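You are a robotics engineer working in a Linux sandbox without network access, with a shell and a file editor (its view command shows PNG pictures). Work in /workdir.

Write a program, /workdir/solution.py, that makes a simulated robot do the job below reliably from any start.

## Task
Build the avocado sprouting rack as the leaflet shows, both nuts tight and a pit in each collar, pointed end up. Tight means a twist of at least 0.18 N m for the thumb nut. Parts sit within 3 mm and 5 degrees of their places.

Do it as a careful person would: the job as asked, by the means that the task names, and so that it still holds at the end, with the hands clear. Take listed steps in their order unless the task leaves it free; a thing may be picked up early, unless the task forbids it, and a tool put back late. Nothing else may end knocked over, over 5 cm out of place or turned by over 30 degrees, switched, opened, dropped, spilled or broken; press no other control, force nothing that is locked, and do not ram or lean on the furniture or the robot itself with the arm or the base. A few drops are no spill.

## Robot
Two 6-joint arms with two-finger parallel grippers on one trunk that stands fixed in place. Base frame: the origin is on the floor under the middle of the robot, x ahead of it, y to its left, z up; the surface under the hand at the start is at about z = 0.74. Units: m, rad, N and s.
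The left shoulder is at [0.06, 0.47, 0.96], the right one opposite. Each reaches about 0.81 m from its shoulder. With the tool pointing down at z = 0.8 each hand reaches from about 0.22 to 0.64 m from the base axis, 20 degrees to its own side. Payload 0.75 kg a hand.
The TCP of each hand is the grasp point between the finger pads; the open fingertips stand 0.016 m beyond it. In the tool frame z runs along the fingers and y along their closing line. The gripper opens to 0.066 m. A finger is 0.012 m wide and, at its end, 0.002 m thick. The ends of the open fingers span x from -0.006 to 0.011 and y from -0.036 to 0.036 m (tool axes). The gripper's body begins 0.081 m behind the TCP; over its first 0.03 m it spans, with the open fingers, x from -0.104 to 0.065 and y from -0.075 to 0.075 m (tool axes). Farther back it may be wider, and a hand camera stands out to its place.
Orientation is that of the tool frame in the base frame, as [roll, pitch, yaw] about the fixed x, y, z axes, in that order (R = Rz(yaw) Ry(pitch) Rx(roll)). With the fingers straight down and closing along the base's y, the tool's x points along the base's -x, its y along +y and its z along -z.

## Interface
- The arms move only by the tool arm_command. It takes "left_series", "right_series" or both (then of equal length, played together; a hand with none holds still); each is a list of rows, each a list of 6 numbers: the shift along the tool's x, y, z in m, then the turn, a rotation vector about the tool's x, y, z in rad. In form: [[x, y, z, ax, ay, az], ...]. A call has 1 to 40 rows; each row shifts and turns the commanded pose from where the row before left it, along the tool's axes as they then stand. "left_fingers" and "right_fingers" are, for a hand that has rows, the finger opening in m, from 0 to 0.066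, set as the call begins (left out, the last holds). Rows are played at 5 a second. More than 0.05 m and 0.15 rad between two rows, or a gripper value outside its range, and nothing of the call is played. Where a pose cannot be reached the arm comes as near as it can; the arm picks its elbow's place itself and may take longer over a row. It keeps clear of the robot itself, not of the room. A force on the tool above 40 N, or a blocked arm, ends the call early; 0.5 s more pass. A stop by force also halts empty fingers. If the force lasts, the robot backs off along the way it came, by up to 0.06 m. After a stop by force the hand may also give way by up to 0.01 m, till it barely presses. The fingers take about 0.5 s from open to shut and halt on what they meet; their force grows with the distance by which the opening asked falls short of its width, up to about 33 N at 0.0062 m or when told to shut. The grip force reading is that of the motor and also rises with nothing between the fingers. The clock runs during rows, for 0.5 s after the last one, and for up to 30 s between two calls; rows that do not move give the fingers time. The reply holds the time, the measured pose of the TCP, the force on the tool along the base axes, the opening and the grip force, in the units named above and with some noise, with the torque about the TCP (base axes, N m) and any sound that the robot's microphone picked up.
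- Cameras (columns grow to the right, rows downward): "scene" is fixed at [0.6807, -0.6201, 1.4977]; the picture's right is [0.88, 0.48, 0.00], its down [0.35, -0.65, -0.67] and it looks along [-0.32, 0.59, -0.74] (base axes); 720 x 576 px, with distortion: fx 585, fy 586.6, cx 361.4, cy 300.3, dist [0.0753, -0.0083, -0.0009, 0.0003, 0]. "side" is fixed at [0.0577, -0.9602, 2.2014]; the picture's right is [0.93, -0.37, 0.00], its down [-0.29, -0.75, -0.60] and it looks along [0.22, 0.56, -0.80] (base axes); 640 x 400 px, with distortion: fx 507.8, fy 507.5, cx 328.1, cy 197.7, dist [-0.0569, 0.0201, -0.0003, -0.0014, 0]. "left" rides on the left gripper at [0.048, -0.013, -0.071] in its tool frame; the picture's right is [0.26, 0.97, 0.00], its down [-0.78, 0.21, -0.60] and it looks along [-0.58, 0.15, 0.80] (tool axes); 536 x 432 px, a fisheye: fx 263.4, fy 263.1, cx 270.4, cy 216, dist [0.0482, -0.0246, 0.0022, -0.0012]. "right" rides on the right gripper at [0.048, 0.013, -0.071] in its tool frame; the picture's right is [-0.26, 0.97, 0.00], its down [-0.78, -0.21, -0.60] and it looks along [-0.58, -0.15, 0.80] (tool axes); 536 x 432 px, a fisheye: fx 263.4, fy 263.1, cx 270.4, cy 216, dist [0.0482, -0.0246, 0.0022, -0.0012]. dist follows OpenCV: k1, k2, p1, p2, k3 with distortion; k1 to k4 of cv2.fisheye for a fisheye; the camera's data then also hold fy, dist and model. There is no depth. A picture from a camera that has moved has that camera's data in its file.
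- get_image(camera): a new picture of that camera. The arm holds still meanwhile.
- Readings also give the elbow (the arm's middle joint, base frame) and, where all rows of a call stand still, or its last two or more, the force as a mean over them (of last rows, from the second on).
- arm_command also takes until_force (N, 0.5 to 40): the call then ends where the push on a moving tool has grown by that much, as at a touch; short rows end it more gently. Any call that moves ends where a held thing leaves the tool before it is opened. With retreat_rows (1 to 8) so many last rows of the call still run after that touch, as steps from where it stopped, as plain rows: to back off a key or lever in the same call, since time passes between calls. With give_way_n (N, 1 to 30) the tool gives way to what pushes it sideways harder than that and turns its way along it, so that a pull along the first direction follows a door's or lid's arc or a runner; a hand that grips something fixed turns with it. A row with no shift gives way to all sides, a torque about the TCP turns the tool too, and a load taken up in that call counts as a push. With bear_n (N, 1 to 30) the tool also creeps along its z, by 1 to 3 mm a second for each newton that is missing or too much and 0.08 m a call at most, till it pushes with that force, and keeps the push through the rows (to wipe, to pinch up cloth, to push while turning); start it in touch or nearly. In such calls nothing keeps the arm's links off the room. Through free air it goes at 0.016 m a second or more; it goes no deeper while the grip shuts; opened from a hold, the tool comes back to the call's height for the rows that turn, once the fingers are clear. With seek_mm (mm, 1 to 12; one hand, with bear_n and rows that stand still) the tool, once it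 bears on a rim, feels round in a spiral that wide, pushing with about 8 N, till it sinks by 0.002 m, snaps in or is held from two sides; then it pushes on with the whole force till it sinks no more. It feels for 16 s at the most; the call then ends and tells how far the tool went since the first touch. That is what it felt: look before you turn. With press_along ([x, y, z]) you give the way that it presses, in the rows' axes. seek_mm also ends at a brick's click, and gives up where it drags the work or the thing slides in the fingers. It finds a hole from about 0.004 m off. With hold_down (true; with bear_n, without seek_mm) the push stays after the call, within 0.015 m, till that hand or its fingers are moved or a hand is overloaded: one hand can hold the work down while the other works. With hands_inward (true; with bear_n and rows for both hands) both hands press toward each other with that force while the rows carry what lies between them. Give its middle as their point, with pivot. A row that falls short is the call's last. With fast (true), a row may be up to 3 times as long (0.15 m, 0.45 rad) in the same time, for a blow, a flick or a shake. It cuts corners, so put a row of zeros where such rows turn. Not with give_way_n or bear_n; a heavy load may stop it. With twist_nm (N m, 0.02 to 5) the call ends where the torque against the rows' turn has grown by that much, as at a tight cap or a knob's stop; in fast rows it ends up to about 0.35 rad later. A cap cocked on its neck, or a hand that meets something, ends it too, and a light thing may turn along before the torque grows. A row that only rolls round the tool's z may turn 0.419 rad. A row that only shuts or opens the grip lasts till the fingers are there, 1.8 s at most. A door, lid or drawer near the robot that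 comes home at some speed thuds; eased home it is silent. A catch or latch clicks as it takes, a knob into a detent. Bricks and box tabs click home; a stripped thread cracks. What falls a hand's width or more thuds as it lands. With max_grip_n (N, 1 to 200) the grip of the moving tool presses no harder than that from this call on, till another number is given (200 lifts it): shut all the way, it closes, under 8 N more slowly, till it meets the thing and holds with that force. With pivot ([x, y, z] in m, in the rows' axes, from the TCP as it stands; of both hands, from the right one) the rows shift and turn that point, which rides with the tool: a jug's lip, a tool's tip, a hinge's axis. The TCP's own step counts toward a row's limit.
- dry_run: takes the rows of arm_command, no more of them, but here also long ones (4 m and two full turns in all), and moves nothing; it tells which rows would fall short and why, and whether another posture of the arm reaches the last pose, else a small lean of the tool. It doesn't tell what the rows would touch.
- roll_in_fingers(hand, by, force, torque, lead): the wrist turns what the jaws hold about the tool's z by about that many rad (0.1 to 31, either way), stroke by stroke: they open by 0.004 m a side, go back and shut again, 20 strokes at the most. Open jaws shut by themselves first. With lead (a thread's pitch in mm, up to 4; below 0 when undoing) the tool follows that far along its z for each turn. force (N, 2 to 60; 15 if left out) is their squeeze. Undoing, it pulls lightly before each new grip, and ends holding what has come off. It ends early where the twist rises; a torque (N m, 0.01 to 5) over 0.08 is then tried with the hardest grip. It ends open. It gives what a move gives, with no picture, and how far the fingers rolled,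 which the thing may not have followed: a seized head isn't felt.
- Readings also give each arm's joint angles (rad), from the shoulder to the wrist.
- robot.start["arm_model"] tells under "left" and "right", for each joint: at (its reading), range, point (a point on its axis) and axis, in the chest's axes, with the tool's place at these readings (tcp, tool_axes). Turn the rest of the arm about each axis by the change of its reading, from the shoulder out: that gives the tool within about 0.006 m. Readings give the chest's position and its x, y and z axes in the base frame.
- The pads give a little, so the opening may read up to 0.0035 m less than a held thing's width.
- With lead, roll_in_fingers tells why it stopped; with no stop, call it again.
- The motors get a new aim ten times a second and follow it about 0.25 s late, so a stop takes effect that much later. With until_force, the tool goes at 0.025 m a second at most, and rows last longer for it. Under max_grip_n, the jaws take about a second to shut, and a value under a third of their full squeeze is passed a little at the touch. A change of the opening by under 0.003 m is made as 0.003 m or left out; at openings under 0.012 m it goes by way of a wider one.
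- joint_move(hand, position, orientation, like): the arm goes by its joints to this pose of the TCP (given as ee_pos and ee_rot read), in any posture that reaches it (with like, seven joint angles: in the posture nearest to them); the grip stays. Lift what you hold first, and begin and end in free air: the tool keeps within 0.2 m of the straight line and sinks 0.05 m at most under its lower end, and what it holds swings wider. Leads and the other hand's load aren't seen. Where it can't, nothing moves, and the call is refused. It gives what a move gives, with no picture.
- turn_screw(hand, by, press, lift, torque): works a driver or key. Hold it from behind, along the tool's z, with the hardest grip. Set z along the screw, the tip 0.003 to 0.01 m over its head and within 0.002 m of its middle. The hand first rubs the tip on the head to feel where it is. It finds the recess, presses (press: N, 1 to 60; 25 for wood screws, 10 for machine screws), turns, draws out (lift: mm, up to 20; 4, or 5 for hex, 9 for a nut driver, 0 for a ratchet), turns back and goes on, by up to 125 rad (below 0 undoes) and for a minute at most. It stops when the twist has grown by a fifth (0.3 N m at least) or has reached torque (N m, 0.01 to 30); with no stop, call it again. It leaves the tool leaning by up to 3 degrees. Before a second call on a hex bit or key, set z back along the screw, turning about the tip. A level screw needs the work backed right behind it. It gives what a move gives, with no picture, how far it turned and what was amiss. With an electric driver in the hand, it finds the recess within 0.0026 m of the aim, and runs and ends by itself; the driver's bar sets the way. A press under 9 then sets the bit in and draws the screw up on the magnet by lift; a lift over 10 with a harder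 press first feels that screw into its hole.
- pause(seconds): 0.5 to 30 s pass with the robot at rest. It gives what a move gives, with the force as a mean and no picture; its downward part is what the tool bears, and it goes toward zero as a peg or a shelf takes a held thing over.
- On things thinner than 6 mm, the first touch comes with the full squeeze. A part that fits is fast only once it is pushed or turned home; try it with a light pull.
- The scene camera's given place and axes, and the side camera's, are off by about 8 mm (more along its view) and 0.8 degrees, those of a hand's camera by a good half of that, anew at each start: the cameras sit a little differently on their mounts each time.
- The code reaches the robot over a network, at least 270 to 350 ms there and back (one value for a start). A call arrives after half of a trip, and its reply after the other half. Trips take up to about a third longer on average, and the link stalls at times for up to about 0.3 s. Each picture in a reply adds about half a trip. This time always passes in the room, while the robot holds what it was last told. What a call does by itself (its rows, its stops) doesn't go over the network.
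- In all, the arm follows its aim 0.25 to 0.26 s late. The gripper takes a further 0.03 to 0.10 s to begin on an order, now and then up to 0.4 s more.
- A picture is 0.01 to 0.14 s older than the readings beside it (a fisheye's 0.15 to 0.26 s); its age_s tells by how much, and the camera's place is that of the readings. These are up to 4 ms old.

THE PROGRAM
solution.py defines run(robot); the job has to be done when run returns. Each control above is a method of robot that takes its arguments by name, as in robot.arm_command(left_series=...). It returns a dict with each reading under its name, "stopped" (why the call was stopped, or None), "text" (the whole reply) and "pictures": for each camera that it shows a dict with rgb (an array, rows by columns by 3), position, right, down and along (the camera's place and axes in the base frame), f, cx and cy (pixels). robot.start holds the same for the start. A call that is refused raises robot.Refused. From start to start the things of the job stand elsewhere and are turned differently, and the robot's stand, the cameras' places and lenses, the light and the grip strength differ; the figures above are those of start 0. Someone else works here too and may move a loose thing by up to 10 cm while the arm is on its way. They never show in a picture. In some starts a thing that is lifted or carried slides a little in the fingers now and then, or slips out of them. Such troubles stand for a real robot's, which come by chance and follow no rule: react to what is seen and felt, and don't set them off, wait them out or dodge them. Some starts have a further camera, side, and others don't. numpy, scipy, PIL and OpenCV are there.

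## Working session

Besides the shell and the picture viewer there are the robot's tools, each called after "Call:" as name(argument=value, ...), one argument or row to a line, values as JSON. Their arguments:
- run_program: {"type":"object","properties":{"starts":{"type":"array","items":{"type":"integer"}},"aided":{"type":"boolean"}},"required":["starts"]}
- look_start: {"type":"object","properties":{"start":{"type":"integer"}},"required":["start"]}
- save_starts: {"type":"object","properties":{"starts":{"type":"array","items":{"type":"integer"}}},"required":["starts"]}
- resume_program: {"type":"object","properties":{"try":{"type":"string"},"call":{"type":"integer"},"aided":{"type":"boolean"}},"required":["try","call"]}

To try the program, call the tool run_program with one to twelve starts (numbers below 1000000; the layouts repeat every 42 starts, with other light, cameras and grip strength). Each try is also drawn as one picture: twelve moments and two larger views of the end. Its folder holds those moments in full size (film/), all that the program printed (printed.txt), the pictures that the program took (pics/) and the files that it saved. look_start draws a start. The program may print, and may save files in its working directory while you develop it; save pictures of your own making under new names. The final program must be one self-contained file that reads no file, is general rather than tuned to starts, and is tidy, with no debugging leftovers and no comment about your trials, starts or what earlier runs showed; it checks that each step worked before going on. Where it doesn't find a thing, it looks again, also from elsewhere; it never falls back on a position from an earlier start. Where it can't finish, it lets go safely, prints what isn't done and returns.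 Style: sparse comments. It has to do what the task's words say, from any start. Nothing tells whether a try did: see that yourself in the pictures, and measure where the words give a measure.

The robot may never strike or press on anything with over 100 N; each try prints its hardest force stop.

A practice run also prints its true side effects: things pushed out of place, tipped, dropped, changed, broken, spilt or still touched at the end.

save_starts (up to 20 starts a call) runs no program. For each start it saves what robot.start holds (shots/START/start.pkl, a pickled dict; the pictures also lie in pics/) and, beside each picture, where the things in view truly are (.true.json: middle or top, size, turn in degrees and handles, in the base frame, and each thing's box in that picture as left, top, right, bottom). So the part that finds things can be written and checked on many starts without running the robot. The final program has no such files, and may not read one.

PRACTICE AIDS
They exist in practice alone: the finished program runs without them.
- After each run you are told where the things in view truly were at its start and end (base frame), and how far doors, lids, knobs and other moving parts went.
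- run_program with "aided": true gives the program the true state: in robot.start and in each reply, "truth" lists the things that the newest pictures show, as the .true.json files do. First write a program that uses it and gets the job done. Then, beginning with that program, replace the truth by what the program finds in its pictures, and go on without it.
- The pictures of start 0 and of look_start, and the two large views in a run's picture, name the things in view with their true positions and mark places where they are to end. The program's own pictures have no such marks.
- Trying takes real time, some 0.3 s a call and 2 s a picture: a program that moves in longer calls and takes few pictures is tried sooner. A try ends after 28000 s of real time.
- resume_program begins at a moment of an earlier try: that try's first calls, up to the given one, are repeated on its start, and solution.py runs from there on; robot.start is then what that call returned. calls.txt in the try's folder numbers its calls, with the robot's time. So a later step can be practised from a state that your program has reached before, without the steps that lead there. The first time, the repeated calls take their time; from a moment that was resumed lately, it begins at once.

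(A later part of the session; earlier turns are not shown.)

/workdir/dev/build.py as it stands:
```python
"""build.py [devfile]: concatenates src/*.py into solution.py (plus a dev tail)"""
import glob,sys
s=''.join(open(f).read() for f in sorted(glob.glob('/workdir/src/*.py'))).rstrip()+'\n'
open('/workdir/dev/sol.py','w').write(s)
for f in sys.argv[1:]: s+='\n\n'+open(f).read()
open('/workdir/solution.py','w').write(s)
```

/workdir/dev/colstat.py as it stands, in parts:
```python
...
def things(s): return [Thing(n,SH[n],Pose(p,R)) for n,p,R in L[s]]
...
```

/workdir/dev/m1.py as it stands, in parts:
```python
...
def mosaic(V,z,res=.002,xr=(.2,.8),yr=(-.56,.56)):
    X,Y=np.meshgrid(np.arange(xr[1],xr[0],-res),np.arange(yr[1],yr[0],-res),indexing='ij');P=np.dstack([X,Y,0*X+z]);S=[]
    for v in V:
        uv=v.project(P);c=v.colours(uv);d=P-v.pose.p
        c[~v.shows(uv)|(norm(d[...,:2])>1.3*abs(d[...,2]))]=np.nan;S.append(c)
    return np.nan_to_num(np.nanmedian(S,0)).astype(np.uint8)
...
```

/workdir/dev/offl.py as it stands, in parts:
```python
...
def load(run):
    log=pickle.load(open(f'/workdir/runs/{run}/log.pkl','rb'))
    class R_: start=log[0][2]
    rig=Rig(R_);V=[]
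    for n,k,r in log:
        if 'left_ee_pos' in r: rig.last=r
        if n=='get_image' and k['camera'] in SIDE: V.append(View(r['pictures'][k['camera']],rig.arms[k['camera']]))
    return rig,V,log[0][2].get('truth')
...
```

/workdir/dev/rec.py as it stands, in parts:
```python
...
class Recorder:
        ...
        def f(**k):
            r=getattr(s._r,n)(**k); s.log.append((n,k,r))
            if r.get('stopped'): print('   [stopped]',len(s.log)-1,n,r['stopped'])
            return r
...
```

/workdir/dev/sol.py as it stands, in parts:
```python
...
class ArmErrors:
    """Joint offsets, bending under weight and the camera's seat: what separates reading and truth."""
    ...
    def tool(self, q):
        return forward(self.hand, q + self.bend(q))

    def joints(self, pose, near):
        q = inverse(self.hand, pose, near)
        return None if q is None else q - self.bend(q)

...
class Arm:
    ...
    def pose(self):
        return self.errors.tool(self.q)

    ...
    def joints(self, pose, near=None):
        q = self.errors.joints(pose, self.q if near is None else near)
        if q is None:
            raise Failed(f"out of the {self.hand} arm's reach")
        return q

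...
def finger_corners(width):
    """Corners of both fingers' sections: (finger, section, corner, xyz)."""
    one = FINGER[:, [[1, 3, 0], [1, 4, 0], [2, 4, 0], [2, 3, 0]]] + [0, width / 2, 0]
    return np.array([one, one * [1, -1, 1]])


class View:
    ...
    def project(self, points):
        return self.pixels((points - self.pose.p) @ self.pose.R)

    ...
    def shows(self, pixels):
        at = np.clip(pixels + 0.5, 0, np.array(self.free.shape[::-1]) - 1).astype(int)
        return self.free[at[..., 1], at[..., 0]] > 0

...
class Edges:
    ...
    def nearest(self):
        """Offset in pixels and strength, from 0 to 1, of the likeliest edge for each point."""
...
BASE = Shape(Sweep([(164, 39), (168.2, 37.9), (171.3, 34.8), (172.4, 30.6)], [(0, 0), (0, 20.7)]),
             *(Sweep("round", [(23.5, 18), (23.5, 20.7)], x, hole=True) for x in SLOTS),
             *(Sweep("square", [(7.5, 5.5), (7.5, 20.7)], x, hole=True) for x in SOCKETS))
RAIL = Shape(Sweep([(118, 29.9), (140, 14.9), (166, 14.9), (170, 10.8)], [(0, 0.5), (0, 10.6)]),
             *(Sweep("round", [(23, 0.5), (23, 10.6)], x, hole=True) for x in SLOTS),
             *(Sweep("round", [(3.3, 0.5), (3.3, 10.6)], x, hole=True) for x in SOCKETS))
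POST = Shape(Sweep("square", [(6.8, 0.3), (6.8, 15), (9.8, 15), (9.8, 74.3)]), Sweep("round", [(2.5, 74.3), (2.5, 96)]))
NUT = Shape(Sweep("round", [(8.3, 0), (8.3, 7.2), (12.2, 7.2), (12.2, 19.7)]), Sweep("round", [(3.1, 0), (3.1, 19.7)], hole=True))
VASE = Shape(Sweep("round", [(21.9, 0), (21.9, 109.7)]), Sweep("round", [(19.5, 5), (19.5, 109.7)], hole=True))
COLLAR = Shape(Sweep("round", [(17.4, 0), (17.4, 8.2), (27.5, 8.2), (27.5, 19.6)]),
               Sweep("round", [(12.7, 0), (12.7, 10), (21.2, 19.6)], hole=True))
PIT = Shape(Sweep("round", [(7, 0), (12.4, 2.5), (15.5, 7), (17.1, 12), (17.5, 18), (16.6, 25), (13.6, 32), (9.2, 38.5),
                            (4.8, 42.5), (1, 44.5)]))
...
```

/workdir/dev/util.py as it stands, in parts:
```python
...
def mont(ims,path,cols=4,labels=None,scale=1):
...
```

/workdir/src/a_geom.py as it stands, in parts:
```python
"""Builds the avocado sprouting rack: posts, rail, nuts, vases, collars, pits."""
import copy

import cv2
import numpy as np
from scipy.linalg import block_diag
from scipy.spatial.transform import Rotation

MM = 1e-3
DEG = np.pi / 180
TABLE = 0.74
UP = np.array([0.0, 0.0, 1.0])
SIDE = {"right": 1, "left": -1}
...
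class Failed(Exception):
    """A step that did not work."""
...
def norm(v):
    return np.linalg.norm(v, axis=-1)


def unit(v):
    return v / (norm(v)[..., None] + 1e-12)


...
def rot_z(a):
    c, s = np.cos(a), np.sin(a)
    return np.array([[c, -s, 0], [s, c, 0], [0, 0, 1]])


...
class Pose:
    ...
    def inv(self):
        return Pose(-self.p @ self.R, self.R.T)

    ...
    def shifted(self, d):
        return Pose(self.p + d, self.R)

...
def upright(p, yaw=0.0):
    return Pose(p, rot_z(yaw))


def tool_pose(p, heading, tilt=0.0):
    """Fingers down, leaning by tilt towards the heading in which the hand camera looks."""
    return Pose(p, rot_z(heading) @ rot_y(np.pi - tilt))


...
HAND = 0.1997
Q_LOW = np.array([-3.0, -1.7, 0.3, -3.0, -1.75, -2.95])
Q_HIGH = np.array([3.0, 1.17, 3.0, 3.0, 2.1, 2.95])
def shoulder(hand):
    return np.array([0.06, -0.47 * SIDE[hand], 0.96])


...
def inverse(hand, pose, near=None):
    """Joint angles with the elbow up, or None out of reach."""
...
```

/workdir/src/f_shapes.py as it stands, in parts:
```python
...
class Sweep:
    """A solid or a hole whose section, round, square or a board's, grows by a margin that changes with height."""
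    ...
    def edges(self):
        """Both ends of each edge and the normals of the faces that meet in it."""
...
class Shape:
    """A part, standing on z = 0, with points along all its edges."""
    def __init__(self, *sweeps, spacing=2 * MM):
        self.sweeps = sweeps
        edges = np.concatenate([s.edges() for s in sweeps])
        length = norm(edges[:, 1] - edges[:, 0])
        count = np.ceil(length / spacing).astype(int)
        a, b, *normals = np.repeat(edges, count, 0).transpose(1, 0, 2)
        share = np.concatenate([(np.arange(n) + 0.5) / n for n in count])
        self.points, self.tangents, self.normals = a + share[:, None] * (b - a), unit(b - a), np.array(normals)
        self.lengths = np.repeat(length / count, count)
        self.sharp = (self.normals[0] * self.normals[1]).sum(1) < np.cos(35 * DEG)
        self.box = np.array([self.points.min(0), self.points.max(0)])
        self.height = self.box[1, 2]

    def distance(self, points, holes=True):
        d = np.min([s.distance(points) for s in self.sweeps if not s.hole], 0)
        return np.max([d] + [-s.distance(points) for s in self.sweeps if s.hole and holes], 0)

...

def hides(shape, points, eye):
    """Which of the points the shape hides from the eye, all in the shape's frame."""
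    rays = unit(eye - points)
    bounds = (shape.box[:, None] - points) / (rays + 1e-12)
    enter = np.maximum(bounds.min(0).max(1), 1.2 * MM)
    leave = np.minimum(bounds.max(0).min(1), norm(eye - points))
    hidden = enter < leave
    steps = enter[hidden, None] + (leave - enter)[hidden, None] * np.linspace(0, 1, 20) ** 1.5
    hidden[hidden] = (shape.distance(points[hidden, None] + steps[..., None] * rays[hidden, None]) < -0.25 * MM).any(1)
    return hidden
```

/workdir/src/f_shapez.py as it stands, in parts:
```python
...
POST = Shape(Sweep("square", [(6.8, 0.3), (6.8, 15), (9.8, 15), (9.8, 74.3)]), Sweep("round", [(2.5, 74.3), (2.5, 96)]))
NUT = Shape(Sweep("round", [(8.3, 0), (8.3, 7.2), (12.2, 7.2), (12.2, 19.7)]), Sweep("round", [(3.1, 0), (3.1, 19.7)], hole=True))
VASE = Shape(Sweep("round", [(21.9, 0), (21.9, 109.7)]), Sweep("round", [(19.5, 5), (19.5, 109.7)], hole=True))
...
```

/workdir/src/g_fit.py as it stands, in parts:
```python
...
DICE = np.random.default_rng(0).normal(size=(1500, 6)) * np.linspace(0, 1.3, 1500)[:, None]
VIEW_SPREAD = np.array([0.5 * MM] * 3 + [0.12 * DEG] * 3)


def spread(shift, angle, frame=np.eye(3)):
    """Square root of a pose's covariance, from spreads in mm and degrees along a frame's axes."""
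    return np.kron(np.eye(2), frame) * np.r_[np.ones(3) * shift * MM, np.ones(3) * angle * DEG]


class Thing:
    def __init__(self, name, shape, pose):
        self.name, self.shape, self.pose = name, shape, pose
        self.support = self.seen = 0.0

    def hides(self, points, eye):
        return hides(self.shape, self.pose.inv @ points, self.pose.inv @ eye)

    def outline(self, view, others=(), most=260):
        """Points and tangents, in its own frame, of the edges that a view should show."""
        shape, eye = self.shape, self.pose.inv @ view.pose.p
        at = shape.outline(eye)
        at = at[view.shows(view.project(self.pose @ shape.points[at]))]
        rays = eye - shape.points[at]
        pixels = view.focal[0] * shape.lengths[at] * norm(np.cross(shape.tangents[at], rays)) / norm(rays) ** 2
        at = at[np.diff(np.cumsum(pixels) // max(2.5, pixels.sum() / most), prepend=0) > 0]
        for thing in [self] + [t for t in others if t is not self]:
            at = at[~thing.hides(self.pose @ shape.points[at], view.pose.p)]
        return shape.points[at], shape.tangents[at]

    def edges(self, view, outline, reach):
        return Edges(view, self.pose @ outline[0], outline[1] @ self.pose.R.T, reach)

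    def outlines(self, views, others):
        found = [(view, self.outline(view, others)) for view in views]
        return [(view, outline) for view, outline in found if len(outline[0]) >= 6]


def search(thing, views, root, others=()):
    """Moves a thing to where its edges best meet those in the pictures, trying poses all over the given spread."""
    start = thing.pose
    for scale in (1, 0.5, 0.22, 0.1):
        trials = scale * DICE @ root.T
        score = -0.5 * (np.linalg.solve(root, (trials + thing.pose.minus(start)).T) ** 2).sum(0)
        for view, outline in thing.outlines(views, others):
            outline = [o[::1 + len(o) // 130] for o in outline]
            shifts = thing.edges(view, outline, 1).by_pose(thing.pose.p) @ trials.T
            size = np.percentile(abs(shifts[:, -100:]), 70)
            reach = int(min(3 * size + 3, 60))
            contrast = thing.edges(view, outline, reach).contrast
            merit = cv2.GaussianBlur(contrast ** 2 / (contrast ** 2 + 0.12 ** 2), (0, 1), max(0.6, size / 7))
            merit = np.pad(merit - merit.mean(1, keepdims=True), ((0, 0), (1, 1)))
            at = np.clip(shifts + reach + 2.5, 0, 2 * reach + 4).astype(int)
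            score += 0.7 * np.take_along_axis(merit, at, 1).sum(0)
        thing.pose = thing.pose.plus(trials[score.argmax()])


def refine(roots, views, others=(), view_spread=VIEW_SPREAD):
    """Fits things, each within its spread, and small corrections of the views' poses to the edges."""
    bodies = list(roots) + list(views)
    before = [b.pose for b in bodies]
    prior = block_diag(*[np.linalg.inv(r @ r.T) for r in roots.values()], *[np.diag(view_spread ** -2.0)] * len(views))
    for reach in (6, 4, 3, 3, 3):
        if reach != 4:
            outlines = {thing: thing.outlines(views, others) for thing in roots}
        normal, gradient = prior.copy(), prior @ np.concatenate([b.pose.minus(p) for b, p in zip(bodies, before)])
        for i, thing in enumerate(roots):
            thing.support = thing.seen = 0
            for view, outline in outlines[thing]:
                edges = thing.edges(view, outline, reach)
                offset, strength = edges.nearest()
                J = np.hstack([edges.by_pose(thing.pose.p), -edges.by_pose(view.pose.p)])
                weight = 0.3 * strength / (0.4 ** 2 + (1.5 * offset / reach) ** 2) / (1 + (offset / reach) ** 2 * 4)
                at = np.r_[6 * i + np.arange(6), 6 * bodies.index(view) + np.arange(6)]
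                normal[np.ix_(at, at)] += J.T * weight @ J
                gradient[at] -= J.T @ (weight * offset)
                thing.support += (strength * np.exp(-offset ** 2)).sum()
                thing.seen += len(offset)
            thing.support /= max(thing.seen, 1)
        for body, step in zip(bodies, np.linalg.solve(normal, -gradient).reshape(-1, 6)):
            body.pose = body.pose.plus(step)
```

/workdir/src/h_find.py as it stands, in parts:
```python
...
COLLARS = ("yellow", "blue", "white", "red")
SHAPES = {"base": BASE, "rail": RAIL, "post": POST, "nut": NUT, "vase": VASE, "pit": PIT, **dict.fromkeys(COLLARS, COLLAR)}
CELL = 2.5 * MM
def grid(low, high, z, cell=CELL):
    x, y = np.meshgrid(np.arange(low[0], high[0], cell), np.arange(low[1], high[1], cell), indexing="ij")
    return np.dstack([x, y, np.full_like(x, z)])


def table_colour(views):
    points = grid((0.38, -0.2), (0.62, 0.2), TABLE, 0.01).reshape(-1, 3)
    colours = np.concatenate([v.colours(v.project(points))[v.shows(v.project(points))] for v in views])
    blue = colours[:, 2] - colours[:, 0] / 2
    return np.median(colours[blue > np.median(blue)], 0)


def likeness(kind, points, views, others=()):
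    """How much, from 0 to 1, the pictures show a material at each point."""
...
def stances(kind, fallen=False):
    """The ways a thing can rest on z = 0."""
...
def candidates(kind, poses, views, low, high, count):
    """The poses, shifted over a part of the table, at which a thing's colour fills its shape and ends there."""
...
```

Call:
run_program(
  starts=[1],
  aided=true,
)

```text
start 1: the program ran to its end; ended at 129 s after 82 calls; force stops 0; side effects: none; picture: runs/012_start1/film.png
truly, at the start (base frame, m): slate rack base middle [0.412, -0.085, 0.751], turned -91.0 degrees; walnut rail middle [0.561, -0.089, 0.746], turned -90.0 degrees; rack post middle [0.402, -0.348, 0.797], turned -86.0 degrees; rack post middle [0.408, -0.428, 0.797], turned -86.0 degrees; glass vase middle [0.481, -0.34, 0.799], turned 4.0 degrees; yellow pit collar middle [0.483, 0.181, 0.754], turned 1.0 degrees; avocado pit middle [0.328, 0.264, 0.766], turned 1.0 degrees; glass vase middle [0.488, -0.424, 0.799], turned 4.0 degrees; blue pit collar middle [0.319, 0.179, 0.754], turned 1.0 degrees; avocado pit middle [0.403, 0.265, 0.766], turned 1.0 degrees; glass vase middle [0.566, -0.333, 0.799], turned 4.0 degrees; white pit collar middle [0.584, 0.185, 0.754], turned 64.0 degrees; avocado pit middle [0.478, 0.266, 0.766], turned 1.0 degrees; glass vase middle [0.573, -0.418, 0.799], turned 4.0 degrees; red pit collar middle [0.401, 0.18, 0.754], turned 1.0 degrees; avocado pit middle [0.553, 0.267, 0.766], turned 1.0 degrees
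truly, at the end (base frame, m): slate rack base middle [0.412, -0.085, 0.751], turned -91.0 degrees; walnut rail middle [0.561, -0.089, 0.746], turned -90.0 degrees; rack post middle [0.402, -0.348, 0.797], turned -86.0 degrees; rack post middle [0.408, -0.428, 0.797], turned -86.0 degrees; glass vase middle [0.481, -0.34, 0.799], turned 4.0 degrees; yellow pit collar middle [0.483, 0.181, 0.754], turned 1.0 degrees; avocado pit middle [0.328, 0.264, 0.766], turned 1.0 degrees; glass vase middle [0.488, -0.424, 0.799], turned 4.0 degrees; blue pit collar middle [0.319, 0.179, 0.754], turned 1.0 degrees; avocado pit middle [0.403, 0.265, 0.766], turned 1.0 degrees; glass vase middle [0.566, -0.333, 0.799], turned 4.0 degrees; white pit collar middle [0.584, 0.185, 0.754], turned 64.0 degrees; avocado pit middle [0.478, 0.266, 0.766], turned 1.0 degrees; glass vase middle [0.573, -0.418, 0.799], turned 4.0 degrees; red pit collar middle [0.401, 0.18, 0.754], turned 1.0 degrees; avocado pit middle [0.553, 0.267, 0.766], turned 1.0 degrees
```

```bash
cd /workdir && cat runs/012_start1/out.txt | sed 's/  */ /g' | cut -c1-100; python3 - <<'EOF'
import pickle
l=pickle.load(open('/workdir/runs/012_start1/log.pkl','rb'))
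print(l[-1][2]['text'])
EOF
```

```text
arrive [-0.2 -1.13 0.8 ] [ 0.03 -0.11 0.21]
 wrist [-0.45 -1.38 -0.7 ] [ 3.1 -3.4] [-0.7 2.6 1. 1.1 -0.6 -1. ]
 wrist [-0.35 1.53 -1.6 ] [ 3.3 -4.8] [ -0.3 0.8 1.9 9.9 -10.3 -0.9]
 wrist [-1.65 -0.02 -1.8 ] [-5.9 2.7] [ 0.7 -0.2 1. -3.1 6.7 1.5]
 wrist [-0.15 -1.18 -1.8 ] [-4.2 -5.2] [ 0.2 0.3 -0.5 -8.1 -1.2 -0.7]
 down [1.7 0.38 0.5 ]
 wrist [ 0.1 -0.22 -1. ] [3.2 6.3] [-0. 0.9 3.8 2.3 1.3 -0.6]
 down [ 0.3 -0.12 1. ]
 wrist [-0.35 -0.53 -0.6 ] [1.2 0.6] [ 0.1 2. 2.3 0.2 -0.6 0. ]
 down [0.5 0.28 0.7 ]
 wrist [ 0.3 0.18 -0.3 ] [0.4 2.3] [ 0.1 0.2 3.1 0. -3.3 0.1]
 down [0.1 0.28 0.6 ]
arrive [-0.8 0.32 -0.18] [ 0. -0.3 -0.1]
 wrist [-0.9 0.22 -0.98] [-3.5 -1.7] [-0. -0. 2.7 0. -2.7 -0. ]
 wrist [ 0.37 -1.41 -1.28] [-3.4 -2.3] [ 0.1 -0.1 1.2 -9.8 -1.1 0.2]
 wrist [ 0.27 0.54 -0.78] [ 6. -2.6] [-0.3 -0.9 1.5 8. -6.6 -0.5]
 wrist [ 0.13 0.24 -1.02] [-1.1 2.3] [ 0.2 0.7 -1. -1.2 2.3 0.8]
 down [0.9 0.92 2.05]
 wrist [-0.51 -0.26 -2.35] [-0.6 5.5] [ 0. 1. 11.5 -0. -6.5 0. ]
 down [-0.54 -0. -0.22]
 wrist [-0.74 -0.03 -0.45] [-1.6 -1.8] [-0.2 1.2 -1.8 1. 2.6 -0.7]
 down [0.03 0.46 1.22]
 wrist [-0.07 0.36 0.92] [-1.5 1.4] [-0. -0.3 1.6 0. -1.2 -0. ]
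 down [0.15 0.31 1.53]
arrive [1.48 0.85 2.3 ] [-0.4 0.21 -0.1 ]
 wrist [-0.78 -2.45 -1.2 ] [3.4 6. ] [ 0.5 1. 10.2 -0. 2.8 0.5]
 wrist [ 0.27 -0.6 -2.3 ] [ 2.4 -10. ] [-0.4 1.9 0.3 1.1 -9.7 0.4]
 wrist [-0.68 1.15 -2.5 ] [ 2.2 -1.5] [ 0.8 1.5 -2. 5.3 -2.3 1.7]
 wrist [-1.68 -0.4 -2.3 ] [-4.8 2.6] [-0.3 -1.2 1.5 0.9 6. 0.5]
 down [-0.58 1.15 0.6 ]
 wrist [-0.13 -0.65 -2.2 ] [-4.5 2.8] [ 0.2 0.8 8. -5.8 -5.2 1.4]
 down [-0.43 -1.15 -1.8 ]
 wrist [-0.63 -1.25 -2. ] [ 0.9 -4.8] [ 0.2 -0.6 1.7 0. -1.1 0.2]
 down [0.38 0.05 0.4 ]
 wrist [ 0.38 -0. 0.2 ] [1.2 1. ] [ 0.2 0.9 -0.9 -0.5 0.9 0.3]
 down [0.78 1. 1.8 ]
arrive [ 1.03 0.31 -0.4 ] [-0.12 0.2 -0.12]
 wrist [-1.23 -0.96 -1.8 ] [0.7 4.2] [-0.4 2.9 1. 0.1 8.4 -0.5]
 wrist [-0.01 0.01 -2.2 ] [ 1.4 -6.1] [ 0.1 1. 0. 1.2 -6.3 1.8]
 wrist [-0.01 -0.09 -2.4 ] [-0. -0.] [-0.2 0.1 0.6 -0. -0.7 -0.2]
 wrist [-0.01 -0.19 -2.5 ] [ 0.3 -0.2] [-0.2 -0. 0.4 -0. -0.4 -0.2]
 down [ 0.51 0.02 -0.9 ]
 wrist [ 0.41 0.02 -1.1 ] [0.9 1.9] [ 0.1 -0.1 0.8 0. -0.7 0.1]
 down [-0.04 -0.39 -1. ]
 wrist [-0.18 -0.63 -1.7 ] [ 1.4 -0.8] [-0.8 2.2 -0.4 0.6 1.1 -0.9]
 down [ 0.46 -0.09 -0.5 ]
 wrist [ 0.31 -0.18 -0.9 ] [1.2 1.5] [ 0.7 1.2 -0.1 -1.2 0.6 3.1]
 down [ 0.76 0.11 -0.5 ]
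arrive [ 2.04 -1.58 2.94] [-0.27 0.13 0.12]
 wrist [-0.1 0.6 2.34] [15.3 2.2] [ 0.3 1.5 -0.4 17.3 0.7 -3.9]
 wrist [-0.3 0.6 1.84] [-3.3 1.6] [ 0.3 -0.1 1.8 -0. -1.8 0.1]
 wrist [-1.35 -1.07 0.38] [-4.1 0.9] [ 0.7 -0.3 1.1 -6.6 7.7 0.7]
 wrist [-0.52 -0.36 0.1 ] [ 0.1 -8.3] [-0.1 1.7 -0. 0.6 -5.7 -1.5]
 down [0.03 0.31 1.15]
 wrist [-0.07 0.41 0.85] [-1.4 1.1] [ 0.3 0.3 0.6 -0.1 -0.9 0.3]
 down [0.84 1.2 3.6 ]
 wrist [0.31 0.14 1.15] [-2.7 7. ] [-0.5 1.3 3.7 -0.4 0. -4.5]
 down [-1.06 -0.12 1.34]
 wrist [-1.16 -0.12 1.04] [-3.5 -4.2] [ 0.1 0. 1. 0. -1. 0. ]
 down [-0.91 0.42 0.98]
arrive [1. 0.73 1.05] [-0.2 0.03 -0.36]
 wrist [ 0.1 -0.3 -0.37] [2.2 4.6] [ 0.9 1.2 2.8 -1.3 1.1 4. ]
 wrist [-0.1 -0.4 -0.57] [ 1.1 -0.8] [ 0.2 -0.4 1.3 -0.1 -0.9 0.4]
 wrist [-0.3 -0.49 -0.88] [ 0.6 -1.6] [-0.7 0.5 0. 2.1 0.3 -2.6]
 wrist [-0.3 -0.29 -1.08] [ 0. -2.3] [ 0.3 0.8 -0.5 -0. -0.2 0.3]
 down [0.35 1.01 1.64]
 wrist [-0.6 -0.37 0.13] [-1.1 4.2] [ 0.7 -0.5 6.2 -1.8 -1.8 0.3]
 down [-0.9 -0.27 0.24]
 wrist [-1.1 -0.57 -0.58] [-2.9 -2.8] [-0.3 2. -0.7 0.6 1.4 -0.4]
 down [-0.9 0.14 -0.18]
 wrist [ 0.55 0.53 -0.34] [-3.9 -1.4] [-0.5 0.7 0.2 -3.8 -5.1 2.5]
 down [0.55 0.63 1.38]
t: 128.8
left_ee_pos: [0.2976, 0.3797, 1.0205]
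left_ee_rot: [-3.142, -0.003, -3.138]
left_contact_force: [0.7, 0.0, 0.9]
left_torque: [-0.05, 0.02, 0.03]
left_grip_width: 0.066
left_grip_force: 0.3
left_joint angles: [0.363, -0.333, 0.0, 2.047, 0.002, 1.431, 0.365]
left_elbow: [0.021, 0.4851, 1.2632]
right_ee_pos: [0.361, -0.0997, 0.8854]
right_ee_rot: [3.136, 0.178, -3.136]
right_contact_force: [0.4, -0.4, 1.2]
right_torque: [-0.04, 0.02, 0.0]
right_grip_width: 0.066
right_grip_force: 0.0
right_joint angles: [0.948, 0.44, 0.0, 1.557, -0.162, 1.042, 1.016]
right_elbow: [0.1663, -0.3229, 1.2061]
right joints allow a turn about the tool's z of: [1.92, -4.014]
chest position: [-0.0001, -0.0002, 0.9599]
chest axes: [[1.0, 0.0, 0.0], [0.0, 1.0, 0.0], [0.0, 0.0, 1.0]]
```

```bash
cd /workdir && python3 - <<'EOF'
s=open('/workdir/src/f_shapes.py').read()
i=s.index('\ndef hides(shape, points, eye):')
s=s[:i].rstrip()+'''

    def hides(self, points, eye):
        rays, enter, leave = crossing(self.box, points, eye)
        hidden = enter < leave
        steps = enter[hidden, None] + (leave - enter)[hidden, None] * np.linspace(0, 1, 20) ** 1.5
        hidden[hidden] = (self.distance(points[hidden, None] + steps[..., None] * rays[hidden, None]) < -0.25 * MM).any(1)
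        return hidden


def crossing(box, points, eye):
    """The rays from points to the eye, and where they enter and leave a box."""
    rays = unit(eye - points)
    bounds = (box[:, None] - points) / (rays + 1e-12)
    return rays, np.maximum(bounds.min(0).max(1), 1.2 * MM), np.minimum(bounds.max(0).min(1), norm(eye - points))


@functools.cache
class Hand:
    """A gripper's bulk at an opening in mm: boxes, and points on them with the room that each needs."""

    BODY = np.array([[[-22, -77, -97], [30, 77, -73]], [[30, -32, -100], [66, 32, -69]], [[-104, -28, -138], [-60, 28, -94]],
                     [[-60, -25, -133], [20, 25, -97]], [[-45, -45, -245], [45, 45, -132]]]) * MM

    def __init__(self, opening):
        corners = finger_corners(opening * MM)
        rings = np.linspace(corners[:, :-1], corners[:, 1:], 4, axis=2)
        slices = np.concatenate([rings[:, :, :-1], rings[:, :, 1:]], 3).reshape(-1, 8, 3)
        self.boxes = np.concatenate([self.BODY, np.stack([slices.min(1), slices.max(1)], 1)])
        self.box = np.array([self.boxes.min((0, 1)), self.boxes.max((0, 1))])
        points = [np.linspace(rings, np.roll(rings, 1, 3), 3, endpoint=False).reshape(-1, 3)]
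        for low, high in self.BODY:
            inside = np.stack(np.meshgrid(*(np.linspace(a, b, 2 + int((b - a) / 0.016)) for a, b in zip(low, high))), -1)
            points.append(inside[((inside == low) | (inside == high)).any(-1)])
        self.points = np.concatenate(points)
        self.room = np.interp(self.points[:, 2], [-0.07, -0.02, 0.01], [7 * MM, 1.5 * MM, 0])

    def distance(self, points):
        beyond = np.maximum(self.boxes[:, 0] - points[:, None], points[:, None] - self.boxes[:, 1])
        return norm(np.maximum(beyond, 0)).min(1)

    def hides(self, points, eye):
        return np.any([np.less(*crossing(box + [[-1.5 * MM], [1.5 * MM]], points, eye)[1:]) for box in self.boxes], 0)


'''
open('/workdir/src/f_shapes.py','w').write(s)
s=open('/workdir/src/g_fit.py').read()
s=s.replace("return hides(self.shape, self.pose.inv @ points, self.pose.inv @ eye)","return self.shape.hides(self.pose.inv @ points, self.pose.inv @ eye)")
open('/workdir/src/g_fit.py','w').write(s)
s=open('/workdir/src/a_geom.py').read()
s=s.replace("import copy\n","import copy\nimport functools\n").replace("from scipy.spatial.transform","from scipy.spatial import KDTree\nfrom scipy.spatial.transform")
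open('/workdir/src/a_geom.py','w').write(s)
EOF
python3 dev/build.py; cd dev; python3 - <<'EOF'
from offl import *
h=Hand(40);print(h.points.shape,h.boxes.shape,[len(s.points) for s in (BASE,RAIL,POST,NUT,VASE,COLLAR,PIT)])
import timeit
P=np.random.rand(500,3)*.1
for s in (BASE,VASE,PIT,h): print(timeit.timeit(lambda:s.distance(P),number=100)*10,'ms')
e=ArmErrors('left',pickle.load(open('../shots/0/start.pkl','rb')))
T=tool_pose([.4,.2,.9],0)
print(timeit.timeit(lambda:e.joints(T,None),number=1000),timeit.timeit(lambda:inverse('left',T),number=1000),timeit.timeit(lambda:T@T,number=1000))
EOF
```

```text
(1222, 3) (41, 2, 3) [2372, 3540, 924, 1392, 5568, 1968, 2160]
0.19726125000488537 ms
0.07378837000032945 ms
0.0506390700047632 ms
1.7407132100015588 ms
0.13497402299981331 0.047534123999867006 0.004738749000352982
```

```bash
cd /workdir && python3 - <<'EOF'
s=open('/workdir/src/g_fit.py').read()
s=s.replace('''def spread(shift, angle, frame=np.eye(3)):
    """Square root of a pose's covariance, from spreads in mm and degrees along a frame's axes."""
    return np.kron(np.eye(2), frame) * np.r_[np.ones(3) * shift * MM, np.ones(3) * angle * DEG]


class Thing:
    def __init__(self, name, shape, pose):
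        self.name, self.shape, self.pose = name, shape, pose
        self.support = self.seen = 0.0
''','''def spread(shift, angle, frame=np.eye(3), lever=np.zeros(3)):
    """Square root of a pose's covariance, from spreads in mm and degrees along a frame's axes and about a pivot."""
    root = np.kron(np.eye(2), frame) * np.r_[np.ones(3) * shift * MM, np.ones(3) * angle * DEG]
    root[:3] += np.cross(root[3:], lever, axis=0)
    return root


class Thing:
    def __init__(self, kind, shape, pose):
        self.kind, self.shape, self.pose = kind, shape, pose
        self.support = self.seen = 0.0
        self.seat = None

    @property
    def middle(self):
        return self.pose @ self.shape.box.mean(0)

    def distance(self, points):
        return self.shape.distance(self.pose.inv @ points)
''').replace("VIEW_SPREAD = np.array([0.5 * MM] * 3 + [0.12 * DEG] * 3)\n","")
s=s.replace('''def refine(roots, views, others=(), view_spread=VIEW_SPREAD):
    """Fits things, each within its spread, and small corrections of the views' poses to the edges."""
''','''def refine(roots, views, others=()):
    """Fits things, each within its spread, to the edges; all views but the first may give way a little."""
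''').replace('''    prior = block_diag(*[np.linalg.inv(r @ r.T) for r in roots.values()], *[np.diag(view_spread ** -2.0)] * len(views))
''','''    loose = [*roots.values(), spread(0.01, 0.01), *[spread(0.8, 0.15)] * (len(views) - 1)]
    prior = block_diag(*[np.linalg.inv(root @ root.T) for root in loose])
''')
open('/workdir/src/g_fit.py','w').write(s)

s=open('/workdir/src/f_shapes.py').read()
s=s.replace('''        self.height = self.box[1, 2]
''','''        self.height = self.box[1, 2]
        self.hull = self.points[np.unique(self.points // (6 * MM), axis=0, return_index=True)[1]]
        inside = np.random.default_rng(0).uniform(*self.box, (3000, 3))
        self.inside = inside[self.distance(inside) < -MM][:100]
''')
open('/workdir/src/f_shapes.py','w').write(s)

s=open('/workdir/src/f_shapez.py').read()
s=s.replace('''NUT = Shape''','''HOLDER = Shape(Sweep([(60, 20), (60.1, 19.9)], [(0, -4), (0, 15)]))
NUT = Shape''')
open('/workdir/src/f_shapez.py','w').write(s)

s=open('/workdir/src/h_find.py').read()
s+='''def nearest(views, point, count=8):
    """Copies of the closest views that show a point."""
    showing = [view for view in views if view.shows(view.project(point))]
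    return [copy.copy(view) for view in sorted(showing, key=lambda view: norm(view.pose.p - point))[:count]]


def is_there(thing, views, others):
    """Whether the last fit met the thing's edges and the pictures show its colour there."""
    thing.tint = likeness(thing.kind, thing.pose @ thing.shape.inside, views, [t for t in others if t is not thing])
    thing.tint = np.sort(thing.tint)[len(thing.tint) // 2:].mean()
    return thing.seen >= 25 and thing.support > {"rail": 0.7, "base": 0.5}.get(thing.kind, 0.4) and thing.tint > 0.15


def find(kind, poses, views, low, high, others, count=1):
    """Up to so many things of a kind, apart from the ones that are known."""
    found = []
    for _, pose in candidates(kind, poses, views, low, high, 2 * count + 6):
        known, tries = others + found, []
        for yaw in (0, 30, -30) if kind == "post" and pose.lean < 0.5 else (0,):
            thing = Thing(kind, SHAPES[kind], Pose(pose.p, rot_z(yaw * DEG) @ pose.R))
            close, lever = nearest(views, thing.middle), thing.pose.p - thing.middle
            if close and not overlaps(thing, known):
                tilt = 0.5 if pose.lean < 0.5 else 5
                search(thing, close, spread([7, 7, 4], [tilt, tilt, 8], lever=lever), known)
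                refine({thing: spread(3, [2 * tilt, 2 * tilt, 3], lever=lever)}, close, known)
                if is_there(thing, close, known) and not overlaps(thing, known):
                    tries.append(thing)
        found += sorted(tries, key=lambda t: -t.support)[:1]
        if len(found) == count:
            break
    return found


def overlaps(thing, others):
    points = thing.pose @ thing.shape.inside
    return any((other.shape.distance(other.pose.inv @ points, holes=other.shape in (BASE, RAIL)) < 0).mean() > 0.35
               for other in others if other is not thing)


'''
open('/workdir/src/h_find.py','w').write(s)
EOF
cat > src/i_scene.py <<'EOF'
# ---------------------------------------------------------------- the scene

PARTS = {"base": 1, "rail": 1, **dict.fromkeys(COLLARS, 1), "pit": 4, "vase": 4, "post": 2, "nut": 2}
BENCH = np.array([[0.2, -0.62], [0.76, 0.54]])


class Scene:
    """What is known about the table: its height and bare places, the parts, and whatever else stands on it."""

    def __init__(self):
        self.things, self.table, self.clutter, self.bare = [], TABLE, None, None

    def of(self, kind):
        return [thing for thing in self.things if thing.kind == kind]

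    def missing(self):
        return {kind: count - len(self.of(kind)) for kind, count in PARTS.items() if len(self.of(kind)) < count}

    def discover(self, views):
        for kind, count in self.missing().items():
            poses = [pose.shifted(UP * (TABLE + 4 * MM)) for pose in stances(kind)]
            self.things += find(kind, poses, views, *BENCH, self.things, count)

    def map(self, views, landmarks):
        self.table = self.of("base")[0].pose.p[2] - 0.3 * MM
        a, b = (post.pose for post in self.of("post"))
        if abs(norm(b.p - a.p) - 0.08) < 4 * MM and min(a.p[2], b.p[2]) > self.table + 6 * MM:
            self.things.append(Thing("holder", HOLDER, upright((a.p + b.p) / 2, np.arctan2(*(b.p - a.p)[1::-1]))))
        apart = np.min([t.shape.distance(t.pose.inv @ landmarks, holes=False) for t in self.things], 0) > 0.015
        high = landmarks[apart & (landmarks[:, 2] > self.table + 0.025) & (landmarks[:, 0] > 0.35)]
        self.clutter = KDTree(high[KDTree(high).query(high, 4)[0][:, -1] < 0.04])
        bare = cv2.blur(likeness("table", grid(*BENCH, self.table), views), (3, 3)) > 0.35
        self.bare = cv2.distanceTransform(np.pad(np.uint8(bare), 1), cv2.DIST_L2, 5)[1:-1, 1:-1] * CELL

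    def clearance(self, points, room=0, without=(), also=()):
        """The least distance, up to 4 cm, from points to anything."""
        gap = np.minimum(points[:, 2] - self.table, 0.04)
        if self.clutter is not None:
            gap = np.minimum(gap, self.clutter.query(points, distance_upper_bound=0.06)[0] - 0.015)
        for thing in [t for t in self.things if t not in without] + list(also):
            local = thing.pose.inv @ points
            near = (abs(local - np.clip(local, *thing.shape.box)) < 0.04).all(1)
            if near.any():
                gap[near] = np.minimum(gap[near], thing.shape.distance(local[near]))
        return (gap - room).min()

    def spots(self, thing, count=4):
        """Bare places that lie as close as can be to both shoulders."""
        places, found = grid(*BENCH, self.table)[self.bare > thing.shape.box[1, 0] + 0.018], []
        for other in self.things:
            if other is not thing and len(places):
                places = places[other.distance(places + UP * 0.01) > thing.shape.box[1, 0] + 0.025]
        while len(found) < count and len(places):
            far = np.max([norm(places - shoulder(hand)) for hand in SIDE], 0)
            found.append(places[(np.maximum(far, 0.6) + 0.2 * abs(places[:, 0] - 0.35) + 0.1 * abs(places[:, 1])).argmin()])
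            places = places[norm(places - found[-1]) > 0.04]
        return found


class Seat:
    """Where a part goes, how far it sinks in from the first touch, and how well it has to be aimed."""

    def __init__(self, where, supports, depth, aim):
        self.where, self.supports, self.depth, self.aim = where, supports, depth * MM, aim * MM

    @property
    def pose(self):
        return self.where()


def seat_on(support, x, z, depth, aim):
    return Seat(lambda: support.pose @ Pose([x * MM, 0, z * MM]), [support], depth, aim)


def seat_at(place, yaw):
    return Seat(lambda: upright(place, yaw), [], 0, 3)


EOF
cat > src/j_plan.py <<'EOF'
# ---------------------------------------------------------------- planning

REACH = 0.59
PAD = np.array([3.2, 0, 10.7]) * MM
NEVER = 1e3

Grip = collections.namedtuple("Grip", "height opening force ways")
GRIPS = {POST: Grip(42, 36, 20, 4), RAIL: Grip(9.5, 36, 30, 1), NUT: Grip(15.5, 42, 15, 24),
         VASE: Grip(96, 60, 15, 24), COLLAR: Grip(17, 66, 15, 24), PIT: Grip(22, 52, 15, 24)}


def holds(shape):
    """Tool poses in a part's frame, one of each kind that its symmetry tells apart."""
    places = [(x, side) for x in (-66, 0, 66) for side in (-90, 90)] if shape is RAIL else [(0, 0)]
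    pad = PAD * [0, 1, 1] if shape is NUT else PAD
    return [tool_pose(np.array([x, 0, GRIPS[shape].height]) * MM, heading * DEG, tilt * DEG) @ Pose(-pad)
            for x, heading in places for tilt in (0, 10, 20, 30, 40)]


def strain(hand, pose):
    """The cost of an arm's posture: stretched, near a joint's end, or with a straight wrist."""
    q = inverse(hand, pose)
    reach = norm(pose.p - pose.R[:, 2] * HAND - shoulder(hand))
    if q is None or reach > REACH:
        return NEVER
    room = min(*(q - Q_LOW), *(Q_HIGH - q), q[4] - 0.15, 2 - abs(q[3]))
    return NEVER if room < 0.1 else (max(reach - 0.56, 0) / 0.025) ** 2 + (max(0.5 - room, 0) / 0.25) ** 2 + 0.04 * q[5] ** 2


def within_reach(hand, pose):
    """The pose, drawn towards the shoulder as far as the arm's length asks."""
    wrist = pose.p - pose.R[:, 2] * HAND - shoulder(hand)
    beyond = norm(wrist[:2]) - np.sqrt(max((REACH + 2 * MM) ** 2 - wrist[2] ** 2, 0))
    return pose.shifted(-unit(wrist * [1, 1, 0]) * max(beyond, 0))


class Planner:
    def __init__(self, scene):
        self.scene = scene

    def best_turn(self, hand, thing, pose, hold, lift):
        """The cheapest of the turns about its axis with which a hold reaches a part at a pose, and its cost."""
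        grip = GRIPS[thing.shape]
        turns = [upright((0, 0, 0), a) for a in np.arange(grip.ways) * 2 * np.pi / grip.ways]
        tools = [pose @ turned @ hold for turned in turns]
        costs = [max(strain(hand, tool), strain(hand, tool.shifted(UP * lift))) + ((np.pi - tool.lean) / 0.6) ** 2 for tool in tools]
        best, bulk = (NEVER, None), Hand(grip.opening)
        for i in np.argsort(costs):
            if costs[i] >= best[0]:
                break
            gap = self.scene.clearance(tools[i] @ bulk.points, bulk.room, [thing])
            if gap > 1.2 * MM:
                best = min(best, (costs[i] + 3 * (max(0.012 - gap, 0) / 0.008) ** 2, turns[i]), key=lambda b: b[0])
        return best

    def taking(self, hand, thing, pose, hold):
        return self.best_turn(hand, thing, pose, hold, 0.025)

    def setting(self, hand, thing, seat, hold):
        return self.best_turn(hand, thing, seat.pose, hold, seat.depth + 0.012)

    def stops(self, thing, seat):
        """The seat itself, and places to set a part down on the way, each with the cost of the way on."""
        finals = [(self.setting(hand, thing, seat, hold)[0], hand, hold) for hand in SIDE for hold in holds(thing.shape)]
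        finals = sorted((f for f in finals if f[0] < NEVER), key=lambda f: f[0])[:4]
        stops = [(0, seat)]
        for spot in (seat_at(place, seat.pose.yaw) for place in self.scene.spots(thing)):
            costs = [cost + self.taking(hand, thing, spot.pose, hold)[0] for cost, hand, hold in finals]
            stops.append((4 + min(costs, default=NEVER), spot))
        return [stop for stop in stops if stop[0] < NEVER]

    def delivery(self, hand, thing, hold, stops, limit=NEVER):
        """The cost of the best stop for a part that is held so, the stop, and the part's turn there."""
        best = (limit, None, None)
        for onward, stop in sorted(stops, key=lambda s: s[0]):
            if onward < best[0]:
                cost, turned = self.setting(hand, thing, stop, hold)
                best = min(best, (cost + onward, stop, turned), key=lambda b: b[0])
        return best

    def pick(self, thing, stops):
        """The hand, and its pose in the part's frame, with which the way to the seat costs least."""
        best = (NEVER, None, None)
        for hand in SIDE:
            for hold in holds(thing.shape):
                cost, turned = self.taking(hand, thing, thing.pose, hold)
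                if cost < best[0]:
                    cost += self.delivery(hand, thing, hold, stops, best[0] - cost)[0] + 1e-6
                    best = min(best, (cost, hand, turned @ hold), key=lambda b: b[0])
        if best[1] is None:
            raise Failed(f"no hand can bring the {thing.kind} to its place")
        return best

EOF
sed -i 's/^import copy$/import collections\nimport copy/' src/a_geom.py
python3 dev/build.py; cd dev; sed -i 's/t\.name/t.kind/g' colstat.py
cat > d4.py <<'EOF'
from colstat import *
def job(s):
    d=get(s);V=d['V'];T=things(s);t0=time.time()
    for h in SIDE:
        W=[v for v in V if v.hand==h];w=table_colour(W)
        for v in W:v.white=w
    S=Scene();S.discover(V);S.map(V,d['points'])
    err=[min(norm(u.pose.p-t.pose.p) for u in T if u.kind==t.kind)*1e3 for t in S.things if t.kind!='holder']
    pickle.dump(dict(things=[(t.kind,t.pose.p,t.pose.R) for t in S.things],table=S.table,clutter=S.clutter.data,bare=S.bare),open(f'../cache/scene{s}.pkl','wb'))
    im=np.ascontiguousarray(mosaic(V,.745,res=CELL,xr=BENCH[:,0],yr=BENCH[:,1]));b=S.bare[::-1,::-1][:im.shape[0],:im.shape[1]]
    im[:b.shape[0],:b.shape[1]][(b>0)&(b<.004)]=(255,0,0)
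    for p in S.spots(S.of('red')[0]): cv2.circle(im,(int((BENCH[1,1]-p[1])/CELL),int((BENCH[1,0]-p[0])/CELL)),4,(0,255,0),-1)
    return f'{s} {time.time()-t0:.0f}s {S.missing()} n={len(S.things)} maxerr {max(err):.1f} '+' '.join(f'{t.kind}:{t.support*100:.0f}/{t.tint*100:.0f}' for t in S.things if t.kind!='holder'),im
from multiprocessing import Pool
cv2.setNumThreads(1);ims=[]
for r,im in Pool(2).imap(job,RUNS):print(r);ims.append(im)
mont(ims,'../tmp/a.png',3,list(RUNS))
EOF
OMP_NUM_THREADS=1 OPENBLAS_NUM_THREADS=1 python3 d4.py
```

```text
0 21s {} n=19 maxerr 1.3 base:70/89 rail:89/65 yellow:73/66 blue:76/74 white:73/86 red:76/85 pit:94/75 pit:93/71 pit:92/71 pit:89/71 vase:66/59 vase:65/66 vase:66/54 vase:67/52 post:54/79 post:57/66 nut:69/68 nut:70/73
1 20s {} n=19 maxerr 1.5 base:67/81 rail:90/67 yellow:73/66 blue:79/65 white:62/63 red:76/79 pit:85/71 pit:85/64 pit:86/68 pit:85/58 vase:69/59 vase:69/54 vase:72/49 vase:70/60 post:61/64 post:67/65 nut:76/59 nut:73/55
5 24s {} n=19 maxerr 2.4 base:66/87 rail:87/76 yellow:75/67 blue:77/70 white:78/92 red:77/80 pit:89/77 pit:91/75 pit:92/76 pit:92/81 vase:63/58 vase:62/56 vase:67/51 vase:67/56 post:58/73 post:62/60 nut:68/66 nut:72/63
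8 21s {} n=19 maxerr 2.0 base:65/90 rail:91/72 yellow:72/85 blue:74/71 white:74/84 red:72/88 pit:86/72 pit:91/75 pit:90/76 pit:90/69 vase:66/55 vase:66/55 vase:73/56 vase:70/59 post:66/90 post:66/54 nut:71/71 nut:72/67
15 20s {} n=19 maxerr 1.5 base:68/87 rail:93/68 yellow:75/80 blue:75/79 white:78/83 red:74/77 pit:91/72 pit:90/69 pit:88/76 pit:89/60 vase:68/52 vase:66/51 vase:72/55 vase:78/55 post:70/78 post:71/53 nut:73/67 nut:74/59
19 18s {} n=19 maxerr 3.0 base:64/84 rail:92/71 yellow:75/65 blue:75/73 white:70/44 red:76/74 pit:92/56 pit:91/55 pit:91/53 pit:91/57 vase:68/52 vase:71/50 vase:65/52 vase:66/52 post:64/80 post:62/50 nut:73/74 nut:72/53
13 20s {} n=19 maxerr 1.0 base:72/86 rail:91/68 yellow:78/67 blue:80/72 white:78/89 red:79/84 pit:90/71 pit:93/78 pit:92/71 pit:94/75 vase:70/52 vase:71/53 vase:73/48 vase:71/49 post:65/68 post:62/66 nut:75/60 nut:77/56
12 21s {} n=19 maxerr 1.7 base:68/87 rail:91/71 yellow:76/76 blue:76/70 white:76/84 red:76/79 pit:92/70 pit:90/61 pit:94/64 pit:92/64 vase:68/58 vase:66/63 vase:69/59 vase:71/58 post:70/85 post:66/67 nut:74/77 nut:72/56
2 20s {} n=19 maxerr 1.1 base:68/88 rail:90/73 yellow:74/79 blue:76/76 white:76/92 red:73/88 pit:91/77 pit:92/73 pit:93/76 pit:93/76 vase:67/54 vase:65/55 vase:73/52 vase:70/56 post:65/75 post:63/69 nut:72/66 nut:74/65
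17 19s {} n=19 maxerr 2.9 base:67/89 rail:88/70 yellow:67/74 blue:72/74 white:62/94 red:69/84 pit:87/77 pit:86/76 pit:86/79 pit:83/81 vase:68/58 vase:66/59 vase:71/54 vase:69/57 post:63/81 post:63/73 nut:72/63 nut:72/55
```

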